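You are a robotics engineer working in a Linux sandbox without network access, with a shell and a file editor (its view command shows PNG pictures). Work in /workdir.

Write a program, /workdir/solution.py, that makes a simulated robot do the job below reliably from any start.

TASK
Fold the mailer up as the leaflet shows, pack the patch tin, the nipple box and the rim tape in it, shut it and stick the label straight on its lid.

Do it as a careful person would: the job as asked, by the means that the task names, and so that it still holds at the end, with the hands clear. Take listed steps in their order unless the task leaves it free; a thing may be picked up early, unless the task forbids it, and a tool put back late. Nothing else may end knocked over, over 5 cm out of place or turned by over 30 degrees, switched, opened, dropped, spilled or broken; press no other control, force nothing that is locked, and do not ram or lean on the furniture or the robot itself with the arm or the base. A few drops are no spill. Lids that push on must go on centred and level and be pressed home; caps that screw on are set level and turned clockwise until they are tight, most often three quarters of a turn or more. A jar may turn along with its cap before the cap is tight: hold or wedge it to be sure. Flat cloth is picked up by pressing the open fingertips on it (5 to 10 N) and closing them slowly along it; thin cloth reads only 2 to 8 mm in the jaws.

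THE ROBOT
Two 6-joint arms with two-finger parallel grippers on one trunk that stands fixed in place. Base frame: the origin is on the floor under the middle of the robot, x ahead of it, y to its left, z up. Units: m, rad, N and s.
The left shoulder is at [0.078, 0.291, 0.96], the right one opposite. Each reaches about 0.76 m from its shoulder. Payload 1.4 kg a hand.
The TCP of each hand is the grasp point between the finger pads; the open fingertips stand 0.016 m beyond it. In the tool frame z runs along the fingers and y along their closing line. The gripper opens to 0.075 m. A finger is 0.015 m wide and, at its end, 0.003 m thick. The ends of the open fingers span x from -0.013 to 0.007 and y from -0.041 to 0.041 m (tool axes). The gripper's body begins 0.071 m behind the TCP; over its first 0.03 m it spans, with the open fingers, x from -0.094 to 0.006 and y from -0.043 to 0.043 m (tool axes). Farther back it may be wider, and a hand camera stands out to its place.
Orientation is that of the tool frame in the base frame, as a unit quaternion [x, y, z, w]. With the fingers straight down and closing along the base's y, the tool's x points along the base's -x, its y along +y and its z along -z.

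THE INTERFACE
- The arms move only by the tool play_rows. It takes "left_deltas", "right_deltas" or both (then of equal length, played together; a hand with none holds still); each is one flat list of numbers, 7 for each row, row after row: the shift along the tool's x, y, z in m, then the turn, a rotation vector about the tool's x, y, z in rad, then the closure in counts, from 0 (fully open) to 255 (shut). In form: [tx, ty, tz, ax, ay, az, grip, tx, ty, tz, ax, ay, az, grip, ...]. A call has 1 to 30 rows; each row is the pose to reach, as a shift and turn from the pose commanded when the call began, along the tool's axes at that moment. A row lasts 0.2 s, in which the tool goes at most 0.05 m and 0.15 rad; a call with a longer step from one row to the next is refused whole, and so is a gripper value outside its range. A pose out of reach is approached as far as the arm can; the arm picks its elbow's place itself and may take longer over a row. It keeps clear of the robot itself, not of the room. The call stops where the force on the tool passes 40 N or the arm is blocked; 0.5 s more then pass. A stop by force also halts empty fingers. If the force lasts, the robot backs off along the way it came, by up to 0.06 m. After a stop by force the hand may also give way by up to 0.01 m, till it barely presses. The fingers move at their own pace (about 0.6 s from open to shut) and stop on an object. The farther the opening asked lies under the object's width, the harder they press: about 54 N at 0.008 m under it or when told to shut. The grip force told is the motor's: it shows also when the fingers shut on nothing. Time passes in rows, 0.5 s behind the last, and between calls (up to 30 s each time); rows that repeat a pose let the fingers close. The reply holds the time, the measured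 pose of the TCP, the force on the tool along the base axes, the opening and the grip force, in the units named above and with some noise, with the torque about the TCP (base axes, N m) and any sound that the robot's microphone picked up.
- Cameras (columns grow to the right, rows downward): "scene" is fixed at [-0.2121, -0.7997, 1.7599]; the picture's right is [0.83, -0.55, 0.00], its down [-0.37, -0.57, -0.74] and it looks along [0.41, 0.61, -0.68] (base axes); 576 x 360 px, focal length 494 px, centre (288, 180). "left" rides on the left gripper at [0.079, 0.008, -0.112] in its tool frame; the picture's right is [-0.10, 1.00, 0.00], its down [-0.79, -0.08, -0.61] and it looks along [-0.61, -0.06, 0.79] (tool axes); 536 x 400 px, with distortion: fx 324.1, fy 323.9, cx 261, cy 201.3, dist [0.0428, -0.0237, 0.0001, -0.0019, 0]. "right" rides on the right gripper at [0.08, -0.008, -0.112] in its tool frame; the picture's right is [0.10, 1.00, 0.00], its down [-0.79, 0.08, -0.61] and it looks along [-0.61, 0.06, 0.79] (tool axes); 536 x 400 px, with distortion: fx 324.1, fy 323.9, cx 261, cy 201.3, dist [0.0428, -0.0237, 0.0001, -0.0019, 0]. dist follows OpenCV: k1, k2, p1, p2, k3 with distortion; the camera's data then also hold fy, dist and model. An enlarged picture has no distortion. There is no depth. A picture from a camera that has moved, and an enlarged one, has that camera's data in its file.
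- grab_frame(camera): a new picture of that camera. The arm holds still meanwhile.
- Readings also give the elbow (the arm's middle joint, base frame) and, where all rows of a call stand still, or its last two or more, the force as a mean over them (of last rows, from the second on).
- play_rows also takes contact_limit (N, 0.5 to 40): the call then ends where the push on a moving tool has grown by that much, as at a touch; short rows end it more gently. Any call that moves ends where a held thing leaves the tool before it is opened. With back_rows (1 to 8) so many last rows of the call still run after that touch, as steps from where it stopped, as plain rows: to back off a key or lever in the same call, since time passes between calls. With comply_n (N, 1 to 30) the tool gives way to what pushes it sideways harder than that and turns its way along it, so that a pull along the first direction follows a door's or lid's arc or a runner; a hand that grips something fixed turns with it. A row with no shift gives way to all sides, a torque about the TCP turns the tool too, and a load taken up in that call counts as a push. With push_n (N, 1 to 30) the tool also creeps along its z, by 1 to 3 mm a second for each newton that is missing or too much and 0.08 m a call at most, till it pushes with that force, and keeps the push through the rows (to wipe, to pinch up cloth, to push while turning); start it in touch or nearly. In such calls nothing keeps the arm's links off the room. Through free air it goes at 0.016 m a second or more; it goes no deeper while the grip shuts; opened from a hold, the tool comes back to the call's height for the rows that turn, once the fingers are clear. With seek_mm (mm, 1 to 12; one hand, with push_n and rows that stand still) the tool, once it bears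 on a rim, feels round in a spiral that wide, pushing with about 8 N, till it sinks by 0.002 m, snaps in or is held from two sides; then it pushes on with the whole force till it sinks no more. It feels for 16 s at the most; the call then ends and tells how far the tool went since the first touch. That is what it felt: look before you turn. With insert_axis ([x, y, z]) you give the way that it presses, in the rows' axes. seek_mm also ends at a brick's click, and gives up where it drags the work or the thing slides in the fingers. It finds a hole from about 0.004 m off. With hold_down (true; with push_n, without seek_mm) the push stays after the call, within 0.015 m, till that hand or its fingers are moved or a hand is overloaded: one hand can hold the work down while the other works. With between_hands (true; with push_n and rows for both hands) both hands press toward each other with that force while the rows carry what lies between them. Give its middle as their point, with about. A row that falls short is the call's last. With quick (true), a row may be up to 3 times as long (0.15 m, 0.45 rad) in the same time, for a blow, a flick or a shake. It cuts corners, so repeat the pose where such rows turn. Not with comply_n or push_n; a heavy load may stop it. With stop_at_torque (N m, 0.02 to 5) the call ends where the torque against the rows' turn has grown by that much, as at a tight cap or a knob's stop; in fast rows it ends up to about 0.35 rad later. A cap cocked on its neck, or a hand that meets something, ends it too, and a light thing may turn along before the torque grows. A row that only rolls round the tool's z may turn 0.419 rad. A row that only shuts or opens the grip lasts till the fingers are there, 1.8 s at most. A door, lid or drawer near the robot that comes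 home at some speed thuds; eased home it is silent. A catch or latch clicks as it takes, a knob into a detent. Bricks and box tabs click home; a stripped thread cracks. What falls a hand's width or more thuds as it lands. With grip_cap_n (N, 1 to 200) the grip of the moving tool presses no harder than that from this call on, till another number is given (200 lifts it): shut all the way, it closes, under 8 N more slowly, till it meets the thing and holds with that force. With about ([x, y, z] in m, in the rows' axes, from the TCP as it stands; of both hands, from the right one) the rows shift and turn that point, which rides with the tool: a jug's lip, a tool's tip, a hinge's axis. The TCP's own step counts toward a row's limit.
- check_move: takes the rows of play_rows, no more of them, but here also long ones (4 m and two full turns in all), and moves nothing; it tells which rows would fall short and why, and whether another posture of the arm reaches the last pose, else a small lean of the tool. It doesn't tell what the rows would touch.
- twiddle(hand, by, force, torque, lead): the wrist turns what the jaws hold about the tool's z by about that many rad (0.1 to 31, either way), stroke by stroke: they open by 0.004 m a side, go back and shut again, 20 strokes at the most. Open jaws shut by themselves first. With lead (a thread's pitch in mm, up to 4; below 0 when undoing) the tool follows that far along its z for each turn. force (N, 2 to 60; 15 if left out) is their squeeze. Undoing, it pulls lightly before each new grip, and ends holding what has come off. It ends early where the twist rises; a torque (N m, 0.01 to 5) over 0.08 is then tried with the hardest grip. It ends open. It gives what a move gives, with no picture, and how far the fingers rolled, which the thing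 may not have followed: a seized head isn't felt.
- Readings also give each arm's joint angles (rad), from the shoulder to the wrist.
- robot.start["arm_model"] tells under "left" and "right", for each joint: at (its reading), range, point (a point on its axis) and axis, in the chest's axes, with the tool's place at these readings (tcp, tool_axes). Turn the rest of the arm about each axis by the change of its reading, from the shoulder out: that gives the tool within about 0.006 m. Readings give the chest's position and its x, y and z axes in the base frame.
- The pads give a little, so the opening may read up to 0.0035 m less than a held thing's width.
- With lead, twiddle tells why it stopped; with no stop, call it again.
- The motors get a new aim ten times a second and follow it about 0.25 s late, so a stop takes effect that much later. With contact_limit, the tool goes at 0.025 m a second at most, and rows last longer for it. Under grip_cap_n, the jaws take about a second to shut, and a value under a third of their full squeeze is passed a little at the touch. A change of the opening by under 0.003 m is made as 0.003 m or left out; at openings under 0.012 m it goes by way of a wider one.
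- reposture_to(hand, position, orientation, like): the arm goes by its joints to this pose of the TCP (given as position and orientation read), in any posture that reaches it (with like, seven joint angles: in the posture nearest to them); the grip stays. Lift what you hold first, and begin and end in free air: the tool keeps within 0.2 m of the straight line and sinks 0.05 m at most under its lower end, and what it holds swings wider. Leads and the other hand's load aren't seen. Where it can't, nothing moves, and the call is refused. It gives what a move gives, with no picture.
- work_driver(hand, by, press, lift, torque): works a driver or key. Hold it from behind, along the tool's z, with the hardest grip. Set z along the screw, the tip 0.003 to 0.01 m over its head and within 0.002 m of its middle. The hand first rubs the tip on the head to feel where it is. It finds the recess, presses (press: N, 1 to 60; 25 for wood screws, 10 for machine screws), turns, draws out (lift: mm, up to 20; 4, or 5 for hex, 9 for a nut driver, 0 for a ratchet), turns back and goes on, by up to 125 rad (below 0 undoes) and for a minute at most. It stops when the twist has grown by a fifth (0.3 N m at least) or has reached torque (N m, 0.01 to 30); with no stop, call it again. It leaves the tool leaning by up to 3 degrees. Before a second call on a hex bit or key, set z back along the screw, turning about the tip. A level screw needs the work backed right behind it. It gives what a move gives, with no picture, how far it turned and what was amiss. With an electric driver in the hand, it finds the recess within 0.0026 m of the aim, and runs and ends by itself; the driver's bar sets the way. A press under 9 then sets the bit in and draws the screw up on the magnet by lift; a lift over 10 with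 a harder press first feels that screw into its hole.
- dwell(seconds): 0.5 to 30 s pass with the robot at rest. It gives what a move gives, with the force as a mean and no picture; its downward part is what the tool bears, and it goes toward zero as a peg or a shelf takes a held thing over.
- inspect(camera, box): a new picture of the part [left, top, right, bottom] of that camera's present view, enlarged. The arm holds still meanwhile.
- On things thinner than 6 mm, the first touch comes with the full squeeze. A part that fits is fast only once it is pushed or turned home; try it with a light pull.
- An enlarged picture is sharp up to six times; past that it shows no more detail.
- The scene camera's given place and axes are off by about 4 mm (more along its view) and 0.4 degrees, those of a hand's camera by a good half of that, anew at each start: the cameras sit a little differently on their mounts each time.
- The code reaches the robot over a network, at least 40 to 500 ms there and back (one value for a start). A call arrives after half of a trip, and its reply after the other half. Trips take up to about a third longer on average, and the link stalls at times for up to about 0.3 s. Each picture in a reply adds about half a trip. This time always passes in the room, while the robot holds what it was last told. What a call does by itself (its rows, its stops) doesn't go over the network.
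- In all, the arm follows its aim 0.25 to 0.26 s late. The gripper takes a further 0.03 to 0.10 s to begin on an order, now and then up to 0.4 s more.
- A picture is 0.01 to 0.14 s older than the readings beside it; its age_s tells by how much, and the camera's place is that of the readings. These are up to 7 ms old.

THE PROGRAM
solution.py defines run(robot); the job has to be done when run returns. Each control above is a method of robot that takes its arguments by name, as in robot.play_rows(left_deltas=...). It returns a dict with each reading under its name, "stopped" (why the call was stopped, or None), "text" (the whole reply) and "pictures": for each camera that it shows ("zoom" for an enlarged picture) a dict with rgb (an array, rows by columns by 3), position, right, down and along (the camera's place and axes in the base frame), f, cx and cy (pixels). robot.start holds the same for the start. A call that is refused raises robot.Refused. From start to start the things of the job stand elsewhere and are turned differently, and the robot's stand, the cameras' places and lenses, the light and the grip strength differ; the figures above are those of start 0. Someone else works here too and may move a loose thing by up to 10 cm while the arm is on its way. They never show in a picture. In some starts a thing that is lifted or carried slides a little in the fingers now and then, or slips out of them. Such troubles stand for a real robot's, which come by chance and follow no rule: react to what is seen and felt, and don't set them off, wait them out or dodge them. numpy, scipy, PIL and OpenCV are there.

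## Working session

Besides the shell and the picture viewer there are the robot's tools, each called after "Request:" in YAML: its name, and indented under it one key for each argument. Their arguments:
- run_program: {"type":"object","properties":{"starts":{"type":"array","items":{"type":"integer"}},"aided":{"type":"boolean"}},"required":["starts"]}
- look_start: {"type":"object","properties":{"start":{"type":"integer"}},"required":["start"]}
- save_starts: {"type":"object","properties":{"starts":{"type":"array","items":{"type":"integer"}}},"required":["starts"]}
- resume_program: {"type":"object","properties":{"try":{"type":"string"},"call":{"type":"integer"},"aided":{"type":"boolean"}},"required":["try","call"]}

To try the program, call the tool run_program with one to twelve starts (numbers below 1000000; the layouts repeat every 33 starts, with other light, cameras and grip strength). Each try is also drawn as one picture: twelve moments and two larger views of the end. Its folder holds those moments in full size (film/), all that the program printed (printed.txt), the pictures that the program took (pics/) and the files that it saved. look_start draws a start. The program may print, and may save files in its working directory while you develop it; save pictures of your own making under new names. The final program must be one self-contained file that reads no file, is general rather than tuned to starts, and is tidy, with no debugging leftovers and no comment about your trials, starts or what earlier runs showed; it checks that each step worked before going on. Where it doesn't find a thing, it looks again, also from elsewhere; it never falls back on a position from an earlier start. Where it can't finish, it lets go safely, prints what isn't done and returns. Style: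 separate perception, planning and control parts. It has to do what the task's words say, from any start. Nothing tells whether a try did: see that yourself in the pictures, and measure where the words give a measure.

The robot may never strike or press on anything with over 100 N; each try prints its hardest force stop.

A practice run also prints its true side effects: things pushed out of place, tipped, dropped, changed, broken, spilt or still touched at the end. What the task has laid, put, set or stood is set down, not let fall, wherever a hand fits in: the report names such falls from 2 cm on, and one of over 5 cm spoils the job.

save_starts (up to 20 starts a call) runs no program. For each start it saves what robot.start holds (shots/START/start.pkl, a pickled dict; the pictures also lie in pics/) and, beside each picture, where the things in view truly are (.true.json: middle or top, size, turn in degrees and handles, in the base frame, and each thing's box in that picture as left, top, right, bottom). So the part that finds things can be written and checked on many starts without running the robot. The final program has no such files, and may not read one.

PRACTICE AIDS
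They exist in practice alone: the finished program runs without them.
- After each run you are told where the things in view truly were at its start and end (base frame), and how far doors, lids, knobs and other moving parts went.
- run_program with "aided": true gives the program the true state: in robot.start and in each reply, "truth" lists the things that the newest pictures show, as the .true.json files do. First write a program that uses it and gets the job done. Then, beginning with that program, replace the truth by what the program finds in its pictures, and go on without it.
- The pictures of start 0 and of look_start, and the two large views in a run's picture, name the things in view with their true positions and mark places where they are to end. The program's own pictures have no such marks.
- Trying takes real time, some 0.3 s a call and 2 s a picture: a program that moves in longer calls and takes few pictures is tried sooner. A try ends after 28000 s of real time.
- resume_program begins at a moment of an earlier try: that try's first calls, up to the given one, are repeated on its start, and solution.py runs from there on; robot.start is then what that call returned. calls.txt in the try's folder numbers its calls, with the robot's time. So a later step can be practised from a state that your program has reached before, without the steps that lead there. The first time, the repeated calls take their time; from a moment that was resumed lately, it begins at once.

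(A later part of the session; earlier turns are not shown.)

```bash
cd /workdir && wc -l p/*.py && cat p/k_fold.py
```

```text
   170 p/a_geo.py
   152 p/b_arm.py
   186 p/c_model.py
   150 p/d_space.py
    97 p/e_rig.py
   344 p/f_see.py
    84 p/f_things.py
    49 p/g_eyes.py
    78 p/h_plan.py
   601 p/i_strokes.py
   170 p/j_job.py
   314 p/k_fold.py
   116 p/l_steps.py
    17 p/z_run.py
  2528 total


class Hands(Bench):
    """The ways to move and bend the card, the spares and the label."""

    def planned(self, plan, wish):
        """What the plan gives for the mailer where it lies, or else after it was moved to a better place."""
        for _ in range(4):
            stroke = plan(self.planner, self.mailer)
            if stroke:
                return stroke
            self.relocate(plan, np.array([*wish, -90]))
        raise NoRoom("the hands find no room for the work")

    def relocate(self, plan, wish):
        """Slides the mailer to a place near the wished one where the plan has room to spare."""
        mailer, planner, slide = self.mailer, self.planner, Slide(self.mailer, self.space)
        how, work = (planner.carry, partial(self.lead, linger=0)) if mailer["front"] > 60 else (planner.shove, self.shove)
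        model = plan(Planner(Space(TABLE), planner.arms), mailer.bent({}, slide.poses(wish)))
        places = slide.places(wish, np.vstack([np.zeros((0, 3))] + [stroke.swept() for stroke in (model, model and model.hold) if stroke]))
        for need, count in ((0.009, 25), (0.006, 60), (0.004, 120)):
            planner.need = need
            stroke = first(plan(planner, mailer.bent({}, slide.poses(goal))) and how(mailer, slide.way(goal)) for goal in places[:count])
            planner.need = 0.004
            if stroke:
                return work(stroke)
        raise NoRoom("there is no place on the table where the hands reach the work")

    def reach(self, stroke):
        """Takes the hand to where the stroke begins; an idle hand that is in its way goes to rest first."""
        arm, T = stroke.arm, stroke.poses
        if self.holder is None and self.space.arm_margin(arm, arm.solve(T), T, max(stroke.openings), self.others(arm)).min() < 0.03:
            self.rest(self.rig.other(arm))
        self.go(arm, T[0], stroke.openings[0])
        if self.holder is None:
            self.confirm()

    def let_go(self):
        """Frees the hands after a mishap. What a hand carries is first taken back and set down."""
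        rig, self.holder = self.rig, None
        for arm in rig.arms:
            with contextlib.suppress(Trouble):
                if arm.load is not None and arm.width > 0.02:
                    rig.retreat(arm, np.inf)
                    rig.move(arm, shift(z=TABLE - apply(arm.at, arm.load)[:, 2].min()) @ arm.at, contact_limit=10)
                arm.load = None
                if arm.opening < arm.width - MM:
                    rig.grip(arm, arm.width + 0.012)
                if self.space.margin(arm, arm.at, arm.opening, self.obstacles(), spare=0.05) < 0.015:
                    rig.retreat(arm)

    def shove(self, stroke):
        """Presses on the flat card and drags it along."""
        rig, arm, down = self.rig, stroke.arm, stroke["down"]
        drag = 6 * unit(np.gradient(place(down, TIP), axis=0) * [1, 1, 0]) * np.linspace(0.5, 1, len(down))[:, None]
        self.reach(stroke)
        rig.move(arm, down[0], arm.pushing(down[0], -8 * EZ), speed=0.04)
        rig.move(arm, arm.pushing(down, drag - 8 * EZ), speed=0.06, spin=0.3)
        self.mailer = stroke.shapes[-1]
        rig.move(arm, arm.at, shift(z=0.05) @ down[-1])
        self.look()

    @contextlib.contextmanager
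    def held(self, hold):
        """One hand presses the mailer on the table while the other works."""
        rig, arm, T = self.rig, hold.arm, hold["down"][0]
        self.reach(hold)
        rig.move(arm, T, arm.pushing(T, -12 * EZ), speed=0.04)
        self.holder = arm
        yield
        self.holder = None
        rig.move(arm, T, hold["in"])

    @contextlib.contextmanager
    def gripped(self, hold):
        """One hand holds the mailer by a wall while the other works."""
        rig, arm = self.rig, hold.arm
        self.reach(hold)
        rig.trim(arm, hold["in"][0], 0.002)
        rig.move(arm, hold["over"], speed=0.04)
        rig.trim(arm, hold["over"][0])
        rig.grip(arm, 0, grip_cap_n=30)
        rig.move(arm, hold["there"][0], speed=0.03, spin=0.3)
        self.holder = arm
        yield
        self.holder = None
        rig.move(arm, hold["there"][-1])
        rig.grip(arm, hold.opening("out"))
        rig.move(arm, hold["out"])

    def pinch(self, stroke):
        """Raises a lying panel: it is squeezed between its edge and its crease, and the hand rolls over."""
        rig, arm, roll, span = self.rig, stroke.arm, stroke["roll"], stroke.opening("in")
        pivot = min(span / 2 * EY, -span / 2 * EY, key=lambda side: place(roll[-1], side)[2])
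        pressed = arm.pushing(roll, -11 * EZ, TIP + pivot * np.r_[0.5, np.ones(len(roll) - 1)][:, None])
        self.reach(stroke)
        rig.move(arm, shift(z=0.004) @ stroke["down"][0], speed=0.05)
        rig.trim(arm, shift(z=0.004) @ stroke["down"][0])
        rig.move(arm, arm.pushing(stroke["down"], -4 * EZ), pressed[0], speed=0.03)
        rig.grip(arm, 0, grip_cap_n=8)
        rig.move(arm, pressed[1:], spin=0.4)
        rig.wait(2)
        rig.move(arm, roll[-1])
        rig.grip(arm, span)
        rig.move(arm, shift(z=0.04) @ arm.aim)
        self.mailer = self.mailer.bent({stroke.panel: sprung(stroke.shapes[-1][stroke.panel])})
        self.look(stroke.panel)

    def sweep(self, stroke, force, linger):
        """Pushes a panel over with the shut fingers while the other hand holds the mailer."""
        rig, arm, there = self.rig, stroke.arm, stroke["there"]
        push = np.array([shape.frame(stroke.panel)[:3, 1] for shape in stroke.shapes_in("there")])
        with self.held(stroke.hold):
            self.reach(stroke)
            rig.trim(arm, stroke["in"][0], 0.002)
            rig.move(arm, stroke["under"], there[0], speed=0.04)
            rig.move(arm, arm.pushing(there, push * force * np.linspace(0.2, 1, len(there))[:, None]), speed=0.06)
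            rig.wait(linger)
            rig.move(arm, stroke["back"])
            rig.move(arm, arm.aim @ shift(z=-0.03))
        self.mailer = self.mailer.bent({stroke.panel: sprung(stroke.shapes_in("there")[-1][stroke.panel])})
        self.look(stroke.panel)

    def lead(self, stroke, linger):
        """Takes a panel by its faces, leads it along the stroke and lets it go."""
        rig, arm = self.rig, stroke.arm
        with self.gripped(stroke.hold) if stroke.hold else contextlib.nullcontext():
            self.reach(stroke)
            rig.trim(arm, stroke["in"][0], 0.002)
            rig.move(arm, stroke["over"], speed=0.04)
            rig.move(arm, stroke["there"][0], opening=0, grip_cap_n=30, speed=0.03)
            rig.move(arm, stroke["there"], speed=0.07, spin=0.5)
            rig.trim(arm, stroke["there"][-1], 0.003)
            if linger:
                rig.wait(linger)
                rig.move(arm, stroke["back"], speed=0.1)
            rig.grip(arm, stroke.opening("open"))
            rig.move(arm, stroke["out"])
        self.mailer = stroke.shapes[-1]
        self.look(*lineage(stroke.panel))

    def follow(self, stroke, *stages, exact=False):
        """Goes through stages in which the jaws' opening changes from station to station."""
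        rig, arm, allowance = self.rig, stroke.arm, np.eye(4)
        for name, T, opening in zip(stroke.stages, stroke.poses, stroke.openings):
            if name in stages:
                rows = rig.rows(arm, allowance @ T, 0.06)
                rig.play(arm, rows, np.linspace(arm.opening, opening, len(rows) + 1)[1:], grip_cap_n=25)
                if exact:
                    allowance = rig.trim(arm, T, 0.002)
                if VERBOSE: state(self, arm, name); shot(self, name, (0, 0, 90), 0.26)  # dev

    def roll(self, stroke):
        """Raises a side wall and rolls its top and inner wall over the ears."""
        rig, arm, hold, side = self.rig, stroke.arm, stroke.hold, stroke.panel[1]
        start, raised, upright = hold["there"]
        with self.gripped(hold):
            if stroke.shapes[0].T[2, 3] > self.mailer.T[2, 3] + MM:
                rig.move(hold.arm, raised, speed=0.03, spin=0.2)
            self.reach(stroke)
            rig.trim(arm, stroke["in"][0], 0.002)
            if "under" in stroke.stages:
                rig.move(arm, stroke["under"], stroke["lift"], speed=0.04)
            rig.move(hold.arm, hold.arm.pushing(start, -5 * EZ), speed=0.03, spin=0.2)
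            self.follow(stroke, "over")
            rig.move(hold.arm, hold.arm.pushing(upright, -5 * EZ), speed=0.03, spin=0.2)
            self.follow(stroke, "bend")
            shot(self, "before")  # dev
            clicked = "home" in stroke.stages and self.seat_tabs(stroke)
            self.follow(stroke, "out")
        self.mailer = hold.shapes[-1] if clicked else self.mailer.bent(rolled(side, 50, 106 if "home" in stroke.stages else 40))
        self.look(*lineage(stroke.panel), "front", "back")

    def seat_tabs(self, stroke):
        """Pinches the doubled wall and rocks it till both tabs have clicked; tells whether they have."""
        rig, arm, (high,), (home,) = self.rig, stroke.arm, stroke["high"], stroke["home"]
        rig.sounds = []
        for width in (0.0105, 0.009, 0.008, 0.007, 0.006):
            rig.move(arm, high, speed=0.02, opening=0.014, grip_cap_n=200)
            rig.grip(arm, width)
            state(self, arm); shot(self, f"pinch{width}")  # dev
            rig.move(arm, home, speed=0.015, contact_limit=22)
            state(self, arm); shot(self, f"slid{width}")  # dev
            if len(rig.sounds) > 1:
                break
            rig.grip(arm, 0.014)
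        rig.grip(arm, 0.02)
        return bool(rig.sounds)

    def crimp(self, stroke):
        """Folds a wing far over, onto the lid, so that it springs back to square."""
        rig, arm = self.rig, stroke.arm
        with self.gripped(stroke.hold):
            self.reach(stroke)
            rig.trim(arm, stroke["in"][0], 0.002)
            self.follow(stroke, "over")
            rig.wait(3)
            rig.grip(arm, stroke.opening("out"))
            rig.move(arm, stroke["out"], speed=0.06)
        self.mailer = stroke.shapes[-1]
        self.look(stroke.panel)

    def tuck(self, stroke):
        """Brings the lid down with its flap behind the front wall."""
        rig, arm = self.rig, stroke.arm
        self.reach(stroke)
        rig.trim(arm, stroke["in"][0], 0.002)
        self.follow(stroke, "over", "pinch", "shut", exact=True)
        rig.move(arm, arm.pushing(stroke["shut"][-1], -6 * EZ), speed=0.02)
        rig.wait(3)
        rig.move(arm, stroke["shut"][-1], stroke["out"])
        self.mailer = stroke.shapes[-1]
        self.look("lid", "flap")

    def still_there(self, name, top, arm):
        """Makes sure that a spare or the label lies where it was seen, now that the hand has come."""
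        pattern, spot = PATTERNS[name], top[:3, 3]
        found = [pattern.find([view], pattern.area(spot, 0.01)) for view in (self.eyes.hand(arm), self.eyes.scene(spot[None], 0.12))]
        print("still", name, [((T[:2, 3] - spot[:2]) * 1000, round(float(score), 2)) for T, score in found])  # dev
        if not any(score > 0.6 * SURE and norm(T[:3, 3] - spot) < 0.016 for T, score in found):
            raise Trouble(f"the {name} has been moved")

    def transfer(self, stroke, spare):
        """Takes a spare up and sets it down."""
        rig, arm, pick, down = self.rig, stroke.arm, stroke["pick"][0], stroke["set"][0]
        self.reach(stroke)
        rig.trim(arm, stroke["in"][0], 0.002)
        shot(self, "in", arm=arm)  # dev
        self.still_there(spare.name, spare.top, arm)
        rig.move(arm, shift(z=0.004) @ pick, speed=0.04)
        rig.trim(arm, pick)
        rig.grip(arm, 0, grip_cap_n=14)
        state(self, arm, "picked")  # dev
        rig.move(arm, stroke["lift"])
        self.check_grip(arm, spare)
        arm.load = apply(inv(pick), spare.points())
        self.space.things.pop(spare.name)
        self.go(arm, stroke["above"][0])
        rig.move(arm, stroke["down"][0])
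        allowance = rig.trim(arm, stroke["down"][0])
        self.check_grip(arm, spare)
        rig.move(arm, allowance @ stroke["down"][1:], speed=0.05)
        allowance = rig.trim(arm, shift(z=0.004) @ down)
        rig.move(arm, allowance @ shift(z=-0.001) @ down, speed=0.02)
        state(self, arm, "set"); shot(self, "set")  # dev
        rig.grip(arm, arm.width + 0.009)
        arm.load, spare.T = None, down @ inv(pick) @ spare.T
        rig.move(arm, allowance @ stroke["out"], speed=0.06)

    @staticmethod
    def check_grip(arm, spare):
        if arm.width < spare.size[1] - 0.012:
            raise Trouble(f"the {spare.name} is not in the jaws")

    def peel(self, stroke):
        """Takes the label by a corner and peels it off the feeder; gives the allowance for the arm's sag."""
        rig, arm = self.rig, stroke.arm
        self.reach(stroke)
        rig.trim(arm, stroke["in"][0])
        self.still_there("label", self.label, arm)
        rig.move(arm, stroke["take"][0], speed=0.03)
        allowance = rig.trim(arm, stroke["take"][0])
        rig.grip(arm, 0, grip_cap_n=30)
        rig.wait(1)
        rig.move(arm, allowance @ stroke["peel"], speed=0.02, spin=0.2)
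        lshot(self, "peeled", place(arm.at, TIP), w=0.13); lshot(self, "peeled", None, arm)  # dev

    def lay(self, stroke):
        """Lays the held label on the lid, again and again till the other hand sees it in its place; gives its pose."""
        rig, arm, goal = self.rig, stroke.arm, label_place(self.mailer)
        pattern = label_pattern(goal[2, 3], stroke.side)
        self.holder, arm.load = arm, apply(inv(stroke["lay"][-1]) @ goal, vec(*rim_points(SQUARE * LABEL, 0.02)[0].T, 0))
        self.go(arm, stroke["above"][0])
        arm.load, amends = None, np.eye(4)
        for tries_left in (3, 2, 1, 0):
            for T in amends @ np.concatenate([stroke["above"], stroke["lay"]]):
                rig.move(arm, T, speed=0.025, spin=0.2)
                rig.trim(arm, T)
            view = self.overlook(goal[:3, 3], arm=rig.other(arm))
            seen, score = pattern.find([view], pattern.area(goal[:3, 3], 0.04))
            lshot(self, "laid", goal[:3, 3], w=0.11); keepview(view, "laid"); print("laid", untwist(inv(goal) @ seen) * [1e3, 1e3, 1e3, 0, 0, 57.3], "%.2f" % score)  # dev
            if score < 0.6 * SURE:
                raise Trouble("the label is not in the hand")
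            miss = untwist(inv(goal) @ seen)
            if not tries_left or (np.abs(miss[[0, 1, 5]]) < [0.007, 0.003, 0.035]).all():
                return seen
            rig.move(arm, amends @ stroke["lay"][::-1], amends @ stroke["above"][::-1], speed=0.025, spin=0.2)
            amends = goal @ inv(seen) @ amends

    @contextlib.contextmanager
    def pressed(self, arm, above, down):
        """The fingertips press on the label meanwhile."""
        self.rig.move(arm, above)
        allowance = self.rig.trim(arm, above, 0.002)
        self.rig.move(arm, allowance @ down, allowance @ arm.pushing(down, -6 * EZ), speed=0.035)
        yield
        self.rig.move(arm, allowance @ down, allowance @ above)

    def release(self, stroke):
        """The other hand presses the laid label's far side on, and the hand that holds it slides off."""
        rig, arm, hold = self.rig, stroke.arm, stroke.hold
        self.reach(hold)
        with self.pressed(hold.arm, hold["in"][0], hold["down"][0]):
            rig.grip(arm, stroke.opening("open"))
            rig.move(arm, arm.aim @ shift(z=-0.045), speed=0.02)
            lshot(self, "released", label_place(self.mailer)[:3, 3], w=0.11)  # dev
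        self.holder = None
        self.rest_both()

    def tap(self, stroke):
        self.reach(stroke)
        for above, down in zip(stroke["in"], stroke["down"]):
            with self.pressed(stroke.arm, above, down):
                self.rig.wait(0.5)
```

```bash
cd /workdir && cat p/l_steps.py p/z_run.py dev.py x/r1.py x/f1.py b.sh lg.sh rl.sh
```

```text
class Job(Hands):
    """The steps of the leaflet. Each is repeated until the cameras show that it is done."""

    def until(self, failure, done, work, tries=4):
        cause = ""
        for _ in range(tries):
            if done():
                return
            try:
                work()
            except Trouble as trouble:
                print("TROUBLE", trouble)  # dev
                cause = f" ({trouble})"
                self.let_go()
                self.look()
        if not done():
            raise Trouble(failure + cause)

    def raise_front(self):
        wish = 0.38, 0.02
        self.until("the front wall does not come off the table", lambda: self.mailer["front"] > 13,
                   lambda: self.pinch(self.planned(Planner.front_start, wish)))
        self.until("the front wall does not stay up", lambda: self.mailer["front"] > 70,
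                   lambda: self.sweep(self.planned(Planner.front_sweep, wish), 5, 6))

    def raise_back(self):
        wish = 0.33, 0.03

        def ear():
            return max(BACK_EARS, key=lambda name: self.mailer[name])

        self.until("no back ear comes off the table", lambda: self.mailer[ear()] > 13 or self.mailer["back"] > 20,
                   lambda: self.pinch(self.planned(Planner.back_start, wish)))
        self.until("the back wall does not rise", lambda: self.mailer["back"] > 36,
                   lambda: self.lead(self.planned(partial(Planner.back_lift, ear=ear()), wish), 6), 5)
        self.until("the back wall does not stay up", lambda: self.mailer["back"] > 70,
                   lambda: self.lead(self.planned(partial(Planner.back_fold, ear=ear()), wish), 6))

    def turn_ears_in(self):
        for ear in BACK_EARS + FRONT_EARS:
            self.until("an ear does not stay in", lambda: self.mailer[ear] > 62,
                       lambda: self.sweep(self.planned(partial(Planner.ear_sweep, ear=ear), (0.37, 0.02)), 1, 2))

    def roll_sides(self):
        for side in SIDES:
            self.until("a side wall does not click home", lambda: self.mailer["outer", side] > 76,
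                       lambda: self.roll(self.planned(partial(Planner.roll, side=side), (0.38, 0.02 * side))), 6)
            self.firm |= finished(side)
            self.mailer = self.mailer.bent(self.firm)
        self.firm |= {"front": 89, "back": 90}
        self.mailer = self.mailer.bent(self.firm)

    def pack(self):
        for spare in self.spares.values():
            self.until(f"the {spare.name} is not in the mailer", partial(self.packed, spare), partial(self.fetch, spare), 5)
            self.space.things.pop(spare.name)

    def packed(self, spare):
        """Looks for the spare; tells whether it lies in the mailer, clear of where the wings and the flap will be."""
        self.locate(spare.name, spare.T)
        items(self)  # dev
        within = inside(PACKING_ROOM, apply(inv(self.mailer.T), spare.points())[:, :2])
        return within.all() or (within.any() and not self.planner.pack(self.mailer, spare))

    def fetch(self, spare):
        """Puts a spare in its slot; one that lies awkwardly for that is first laid down anew."""
        wish = 0.36, -0.03
        try:
            stroke = self.planned(partial(Planner.pack, spare=spare), wish)
        except NoRoom:
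            stroke = self.planner.turn_spare(self.mailer, spare, self.mailer.bent({}, shift(*wish, self.mailer.T[2, 3]) @ turn(EZ, -90)))
        self.transfer(stroke, spare)
        self.look()

    def crease_lid(self):
        wish = 0.385, -0.11
        for side in SIDES:
            wing = "wing", side
            self.until("a wing does not fold", lambda: self.mailer[wing] > 30,
                       lambda: self.lead(self.planned(partial(Planner.wing_fold, wing=wing), wish), 1))
            self.until("a wing does not stay folded", lambda: self.mailer[wing] > 78,
                       lambda: self.crimp(self.planned(partial(Planner.crimp, wing=wing), wish)))
        self.until("the flap does not fold", lambda: self.mailer["flap"] > 42, lambda: self.lead(self.planned(Planner.flap_fold, wish), 3))

    def shut(self):
        """Shuts the lid at a place where the label can then be put on."""
        self.locate("label", self.label)
        self.rest_both()
        self.until("the lid does not stay shut", lambda: self.mailer["lid"] > 76,
                   lambda: self.tuck(self.planned(partial(Planner.last_tuck, label=self.label), (0.38, 0.02))))
        self.firm |= SHUT
        self.mailer = self.mailer.bent(self.firm)

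    def stick_label(self):
        def take():
            self.locate("label", self.label)
            self.rest_both()
            stroke = self.planner.labelling(self.mailer, self.label)
            if not stroke:
                raise Trouble("the hands find no way to take the label")
            self.peel(stroke)
            laid.append(self.lay(stroke))
            self.release(stroke)

        laid = []
        self.until("the label does not get onto the lid", lambda: laid, take, 3)
        self.tap(self.planner.rubbing(self.mailer, laid[0]))
        self.look()
        goal = label_place(self.mailer)
        pattern = label_pattern(goal[2, 3])
        seen, score = pattern.find([self.overlook(goal[:3, 3])], pattern.area(goal[:3, 3], 0.03))
        lshot(self, "end", goal[:3, 3]); print("label", untwist(inv(goal) @ seen) * [1e3, 1e3, 1e3, 0, 0, 57.3], "%.2f" % score)  # dev
        if score < SURE or gap(seen, goal)[0] > 0.015 or gap(seen, goal)[1] > 0.1:
            raise Trouble("the label does not sit straight on the lid")


def run(robot):
    job = Job(robot)
    steps = [("find the things", job.survey), ("find the things", job.scout), ("raise the front wall", job.raise_front),
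             ("raise the back wall", job.raise_back), ("turn the ears in", job.turn_ears_in), ("roll the side walls", job.roll_sides),
             ("pack the spares", job.pack), ("fold the wings and the flap", job.crease_lid), ("shut the lid", job.shut),
             ("stick the label on", job.stick_label)]
    for index, (_, step) in enumerate(steps):
        try:
            step()
        except (Trouble, robot.Refused) as trouble:
            print(f"Stopped: {trouble}. Not done: {', '.join(dict.fromkeys(name for name, _ in steps[index:]))}.")
            break
    with contextlib.suppress(Trouble, robot.Refused):
        job.let_go()
        job.rest_both(high=True)

import pickle, time
np.set_printoptions(precision=1, suppress=True, linewidth=200)
exec(open('/workdir/truth.py').read())
class Spy:
    def __init__(self, robot):
        self._r = robot; self.start = robot.start; self.Refused = robot.Refused; self.n = 0; self.truth = {}; self.last = []; self.t = 0
        self._note(robot.start)
    def _note(self, r):
        if r.get("pictures") and r.get("truth") is not None:
            self.last = r["truth"]
            for t in self.last: self.truth[t["name"]] = t
        self.t = r.get("time", self.t)
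    def __getattr__(self, name):
        def call(**kw):
            r = getattr(self._r, name)(**kw); self.n += 1; self._note(r)
            if r.get("stopped") and name != "check_move": print(f"  [{self.n}] stopped:", r["stopped"])
            if name in ("play_rows", "reposture_to", "dwell"):
                for l in r["text"].split("\n"):
                    if not l.startswith(("left_", "right_", "time:", "chest ", "left joints allow", "right joints allow", "stopped", "stops so far")): print(f"  [{self.n}] TEXT", l[:300])
            return r
        return call
def freeze(o, seen=None):
    seen = {} if seen is None else seen
    if id(o) in seen: return ("@", id(o))
    if isinstance(o, Spy) or type(o).__name__ == "Dummy": return ("robot",)
    if type(o).__name__ in globals() and hasattr(o, "__dict__") and not isinstance(o, type):
        seen[id(o)] = o
        return ("obj", id(o), type(o).__name__, freeze(o.__dict__, seen))
    if isinstance(o, dict): return ("dict", [(freeze(k, seen), freeze(v, seen)) for k, v in o.items()])
    if isinstance(o, (list, tuple)): return (type(o).__name__, [freeze(v, seen) for v in o])
    return ("val", o)
def thaw(f, robot, seen=None):
    seen = {} if seen is None else seen
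    k = f[0]
    if k == "@": return seen[f[1]]
    if k == "robot": return robot
    if k == "val": return f[1]
    if k == "obj":
        cls = globals()["Job" if f[2] in ("Bench",) and "Job" in globals() else f[2]]
        o = seen[f[1]] = cls.__new__(cls); o.__dict__.update(thaw(f[3], robot, seen)); return o
    if k == "dict": return {thaw(a, robot, seen): thaw(b, robot, seen) for a, b in f[1]}
    return (list if k == "list" else tuple)(thaw(v, robot, seen) for v in f[1])
def save(b, name, quiet=False):
    wide = b.eyes.wide; b.eyes.wide = View.__new__(View); b.eyes.wide.__dict__.update({k: v for k, v in wide.__dict__.items() if k in ("T", "f", "centre", "dist", "size")})
    pickle.dump((b.rig.robot.n, freeze(b)), open(name + ".pkl", "wb")); b.eyes.wide = wide
    if not quiet: print("SAVED", name, "after call", b.rig.robot.n, "t=%.0f" % b.rig.robot.t)
def restore(robot, path):
    n, f = pickle.load(open(path if path[0] == "/" else "/workdir/runs/" + path, "rb")); robot.n = n
    return thaw(f, robot)
NSHOT = [0]
def shot(b, label, at=None, w=0.2, arm=None):
    """Picture for me; returns the true mailer."""
    NSHOT[0] += 1
    at = place(b.mailer.T, np.array([0, 0, 0.04]) if at is None else np.array(at) * MM)
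    v = b.eyes.hand(arm) if arm else b.eyes.scene(at[None], w * 0.62)
    cv2.imwrite(f"s{NSHOT[0]:02d}_{label}.png", v.rgb[:, :, ::-1])
    t = true_mailer(b.rig.robot.last, b.mailer)
    listed = {crease_of(x["name"]) for x in b.rig.robot.last if "now" in x}
    print(f"  [{b.rig.robot.n}] {label}: true", " ".join(f"{tag(c)}={t[c]:.0f}" for c in CREASES if c in listed and abs(t[c]) > 2), show(t, 999))
    return t
def state(b, arm, label="", point=TIP):
    Mi = inv(b.mailer.T); tip = lambda T: place(Mi @ T, point) * 1e3
    print(f"  [{b.rig.robot.n}] {label} {arm.side[0]} tip", tip(arm.at), "aim-at", tip(arm.aim) - tip(arm.at), "F", Mi[:3, :3] @ arm.force, "w %.1f sq %.0f" % (arm.width * 1e3, arm.squeeze))
def pack_view(v):
    d = dict(v.__dict__); d.pop("tan"); d.pop("warmth"); d["rgb"] = cv2.imencode(".png", v.rgb)[1]; d["hidden"] = cv2.imencode(".png", v.hidden)[1]; return d
def unpack_view(d):
    v = View.__new__(View); v.__dict__.update(d); v.rgb = cv2.imdecode(d["rgb"], 1); v.hidden = cv2.imdecode(d["hidden"], 0)
    red, _, blue = cv2.split(cv2.GaussianBlur(v.rgb.astype(np.float32), (0, 0), 0.7)); v.tan, v.warmth = red - blue, (red - blue) / (red + 10); return v
MISFIT = [0]; AID = False; VERBOSE = False; SHOTS = True
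def keepview(v, label):
    NSHOT[0] += 1; cv2.imwrite(f"s{NSHOT[0]:02d}_{label}.png", v.rgb[:, :, ::-1]); pickle.dump(pack_view(v), open(f"s{NSHOT[0]:02d}_{label}.view", "wb"))
def lshot(b, label, P, arm=None, w=0.09):
    NSHOT[0] += 1
    v = b.eyes.hand(arm) if arm else b.eyes.scene(P[None], w)
    cv2.imwrite(f"s{NSHOT[0]:02d}_{label}.png", v.rgb[:, :, ::-1])
    t = [t for t in b.rig.robot.last if t["name"] == "label"]
    if t and not arm:
        t = t[0]; Mi = inv(b.mailer.T)
        print("  ", label, "true label", place(Mi, t["centre"]) * 1e3, "yaw %.1f" % wrap(t["yaw"] - heading(b.mailer.T)), t["tilt"], t["foot_top_z"])
def _wrap(cls, name, after=None, before=None):
    f = getattr(cls, name)
    def g(self, *a, **k):
        if before: before(self, *a, **k)
        r = f(self, *a, **k)
        if after: after(self, r, *a, **k)
        return r
    setattr(cls, name, g)
LAST = {}
def _tracked(b, r): LAST["track"], LAST["guess"] = r, b.mailer
def _before_look(b, *w): b.rig.robot.truth = {}
def _looked(b, r, *worked):
    spy, guess, track = b.rig.robot, LAST["guess"], LAST["track"]; NSHOT[0] += 1
    cv2.imwrite(f"s{NSHOT[0]:02d}_look.png", track.views[0].rgb[:, :, ::-1])
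    true = {crease_of(x["name"]): x["now"] for x in spy.truth.values() if "now" in x and x["name"].startswith("mailer")}
    pickle.dump(([pack_view(v) for v in track.views], guess.__dict__, b.mailer.__dict__, true, worked), open(f"s{NSHOT[0]:02d}_look.look", "wb"))
    wrong = {c: v for c, v in true.items() if abs(v - b.mailer[c]) > 6 and c not in b.firm}
    print(f"[{spy.n}] t={spy.t:.0f} s{NSHOT[0]}:", show(b.mailer.bent(dict.fromkeys(b.firm, 0)), 3), "%.2f" % track.share(PANELS), "WRONG " + " ".join(f"{tag(c)}={v:.0f}" for c, v in wrong.items()) if wrong else "")
    if AID: b.mailer = b.mailer.bent({c: v for c, v in true.items() if c not in b.firm})
    if SHOTS: save(b, "s%02d" % NSHOT[0], True)
def _waited(rig, r, seconds):
    b = LAST.get("job")
    if b and seconds >= 2 and SHOTS: shot(b, "wait")
_wrap(Bench, "track", _tracked); _wrap(Bench, "look", _looked, _before_look); _wrap(Rig, "wait", _waited)
for _n in ("shove", "pinch", "sweep", "lead", "roll", "crimp", "tuck", "transfer", "peel", "tap"):
    _wrap(Hands, _n, None, lambda b, s, *a, _n=_n, **k: tell(_n, s))
def begin(robot):
    b = LAST["job"] = Job(Spy(robot)); b.survey(); print("misfit %.2f" % MISFIT[0]); b.scout()
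    pickle.dump(([pack_view(v) for v in b.scouted], b.space.things), open("scout.views", "wb")); b.scouted = None
    return b
def auto(robot, *paths):
    def off(p):
        b = restore(Spy(robot), p + ".pkl")
        return sum(norm(arm.linkage.forward(arm.q)[0][:3, 3] - robot.start[arm.side + "_position"]) for arm in b.rig.arms)
    path = min(paths, key=off); print("from", path, "%.4f" % off(path))
    b = LAST["job"] = restore(Spy(robot), path + ".pkl"); b.planner = Planner(b.space, b.rig.arms); NSHOT[0] = 0
    return b
def layout(n):
    import json
    out = {}
    for c in ("scene", "left", "right"):
        d = json.load(open(f"/workdir/shots/{n % 33}/pics/000_{c}.true.json"))
        for t in (d if isinstance(d, list) else d["things"]): out[t["name"]] = t
    return list(out.values())
def keep(b, name):
    b.eyes.scene(b.mailer.points()); save(b, name)
def desc(s): return '%s %s %s room %.0f' % (s.arm.side, tag(s.panel), [round(v, 3) if abs(v) < 1 else round(v) for v in s.x.tolist()], s.room * 1e3)
def tell(what, s): print(what, desc(s), "| " + desc(s.hold) if s.hold else "", show(s.shapes[-1], 999) if gap(s.shapes[0].T, s.shapes[-1].T)[0] > 0.005 else "")
import builtins, traceback
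def print(*a, **k):
    with open("log.txt", "a") as f: builtins.print(*a, **k, file=f)
def guarded(f):
    def run(robot):
        t0 = time.time()
        try: f(robot)
        except Exception as e: print(traceback.format_exc()[-900:]); builtins.print("FAILED", repr(e))
        builtins.print("real %.0f s, cpu %.0f s" % (time.time() - t0, time.process_time()))
    return run

def items(b):
    for n in ("rim tape", "nipple box", "patch tin"):
        t = b.rig.robot.truth.get(n)
        if t: print("   ", n, place(inv(b.mailer.T), t["centre"]) * 1e3, "yaw %.0f" % wrap(t["yaw"] - heading(b.mailer.T), 180), "tilt", t["tilt"])
def steps(b, first=None):
    names = ["raise_front", "raise_back", "turn_ears_in", "roll_sides", "pack", "crease_lid", "shut", "stick_label"]
    for name in names[names.index(first or names[0]):]:
        print("==", name); getattr(b, name)(); builtins.print(name, end=" ")
    b.rest_both(); print("== DONE"); builtins.print("DONE")
BOX = {"front": 89, "back": 90, **{(k, s): v for s in SIDES for k, v in (("front ear", 90), ("back ear", 90), ("outer", 90), ("top", 80), ("inner", 100))}}

@guarded
def run(robot):
    b = auto(robot, "076_start15/s02")
    b.roll(b.planned(partial(Planner.roll, side=1), (0.38, 0.02)))

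@guarded
def run(robot):
    b = begin(robot); b.look(); steps(b)
#!/bin/bash
cd /workdir; cat p/[a-y]_*.py dev.py "$@" > solution.py; python3 -m py_compile solution.py
#!/bin/bash
# lg.sh run start [filter]
for s in $2; do echo "== $1 start $s"; grep -v '^  File\|^    \|^Traceback\|^$' runs/$1_start$s/log.txt | grep -E "${3:-.}" | sed 's/; the commanded pose is now.*//; s/(the readings are from after.*//' | cut -c1-${4:-170}; done
#!/bin/bash
./lg.sh $1 "$2" . 300 | sed -E 's/ (feL|beL|feR|beR|lid|flap)=-?[0-9]+//g; s/: true//; s/ room [0-9]+//g' | cut -c1-${3:-130}
```

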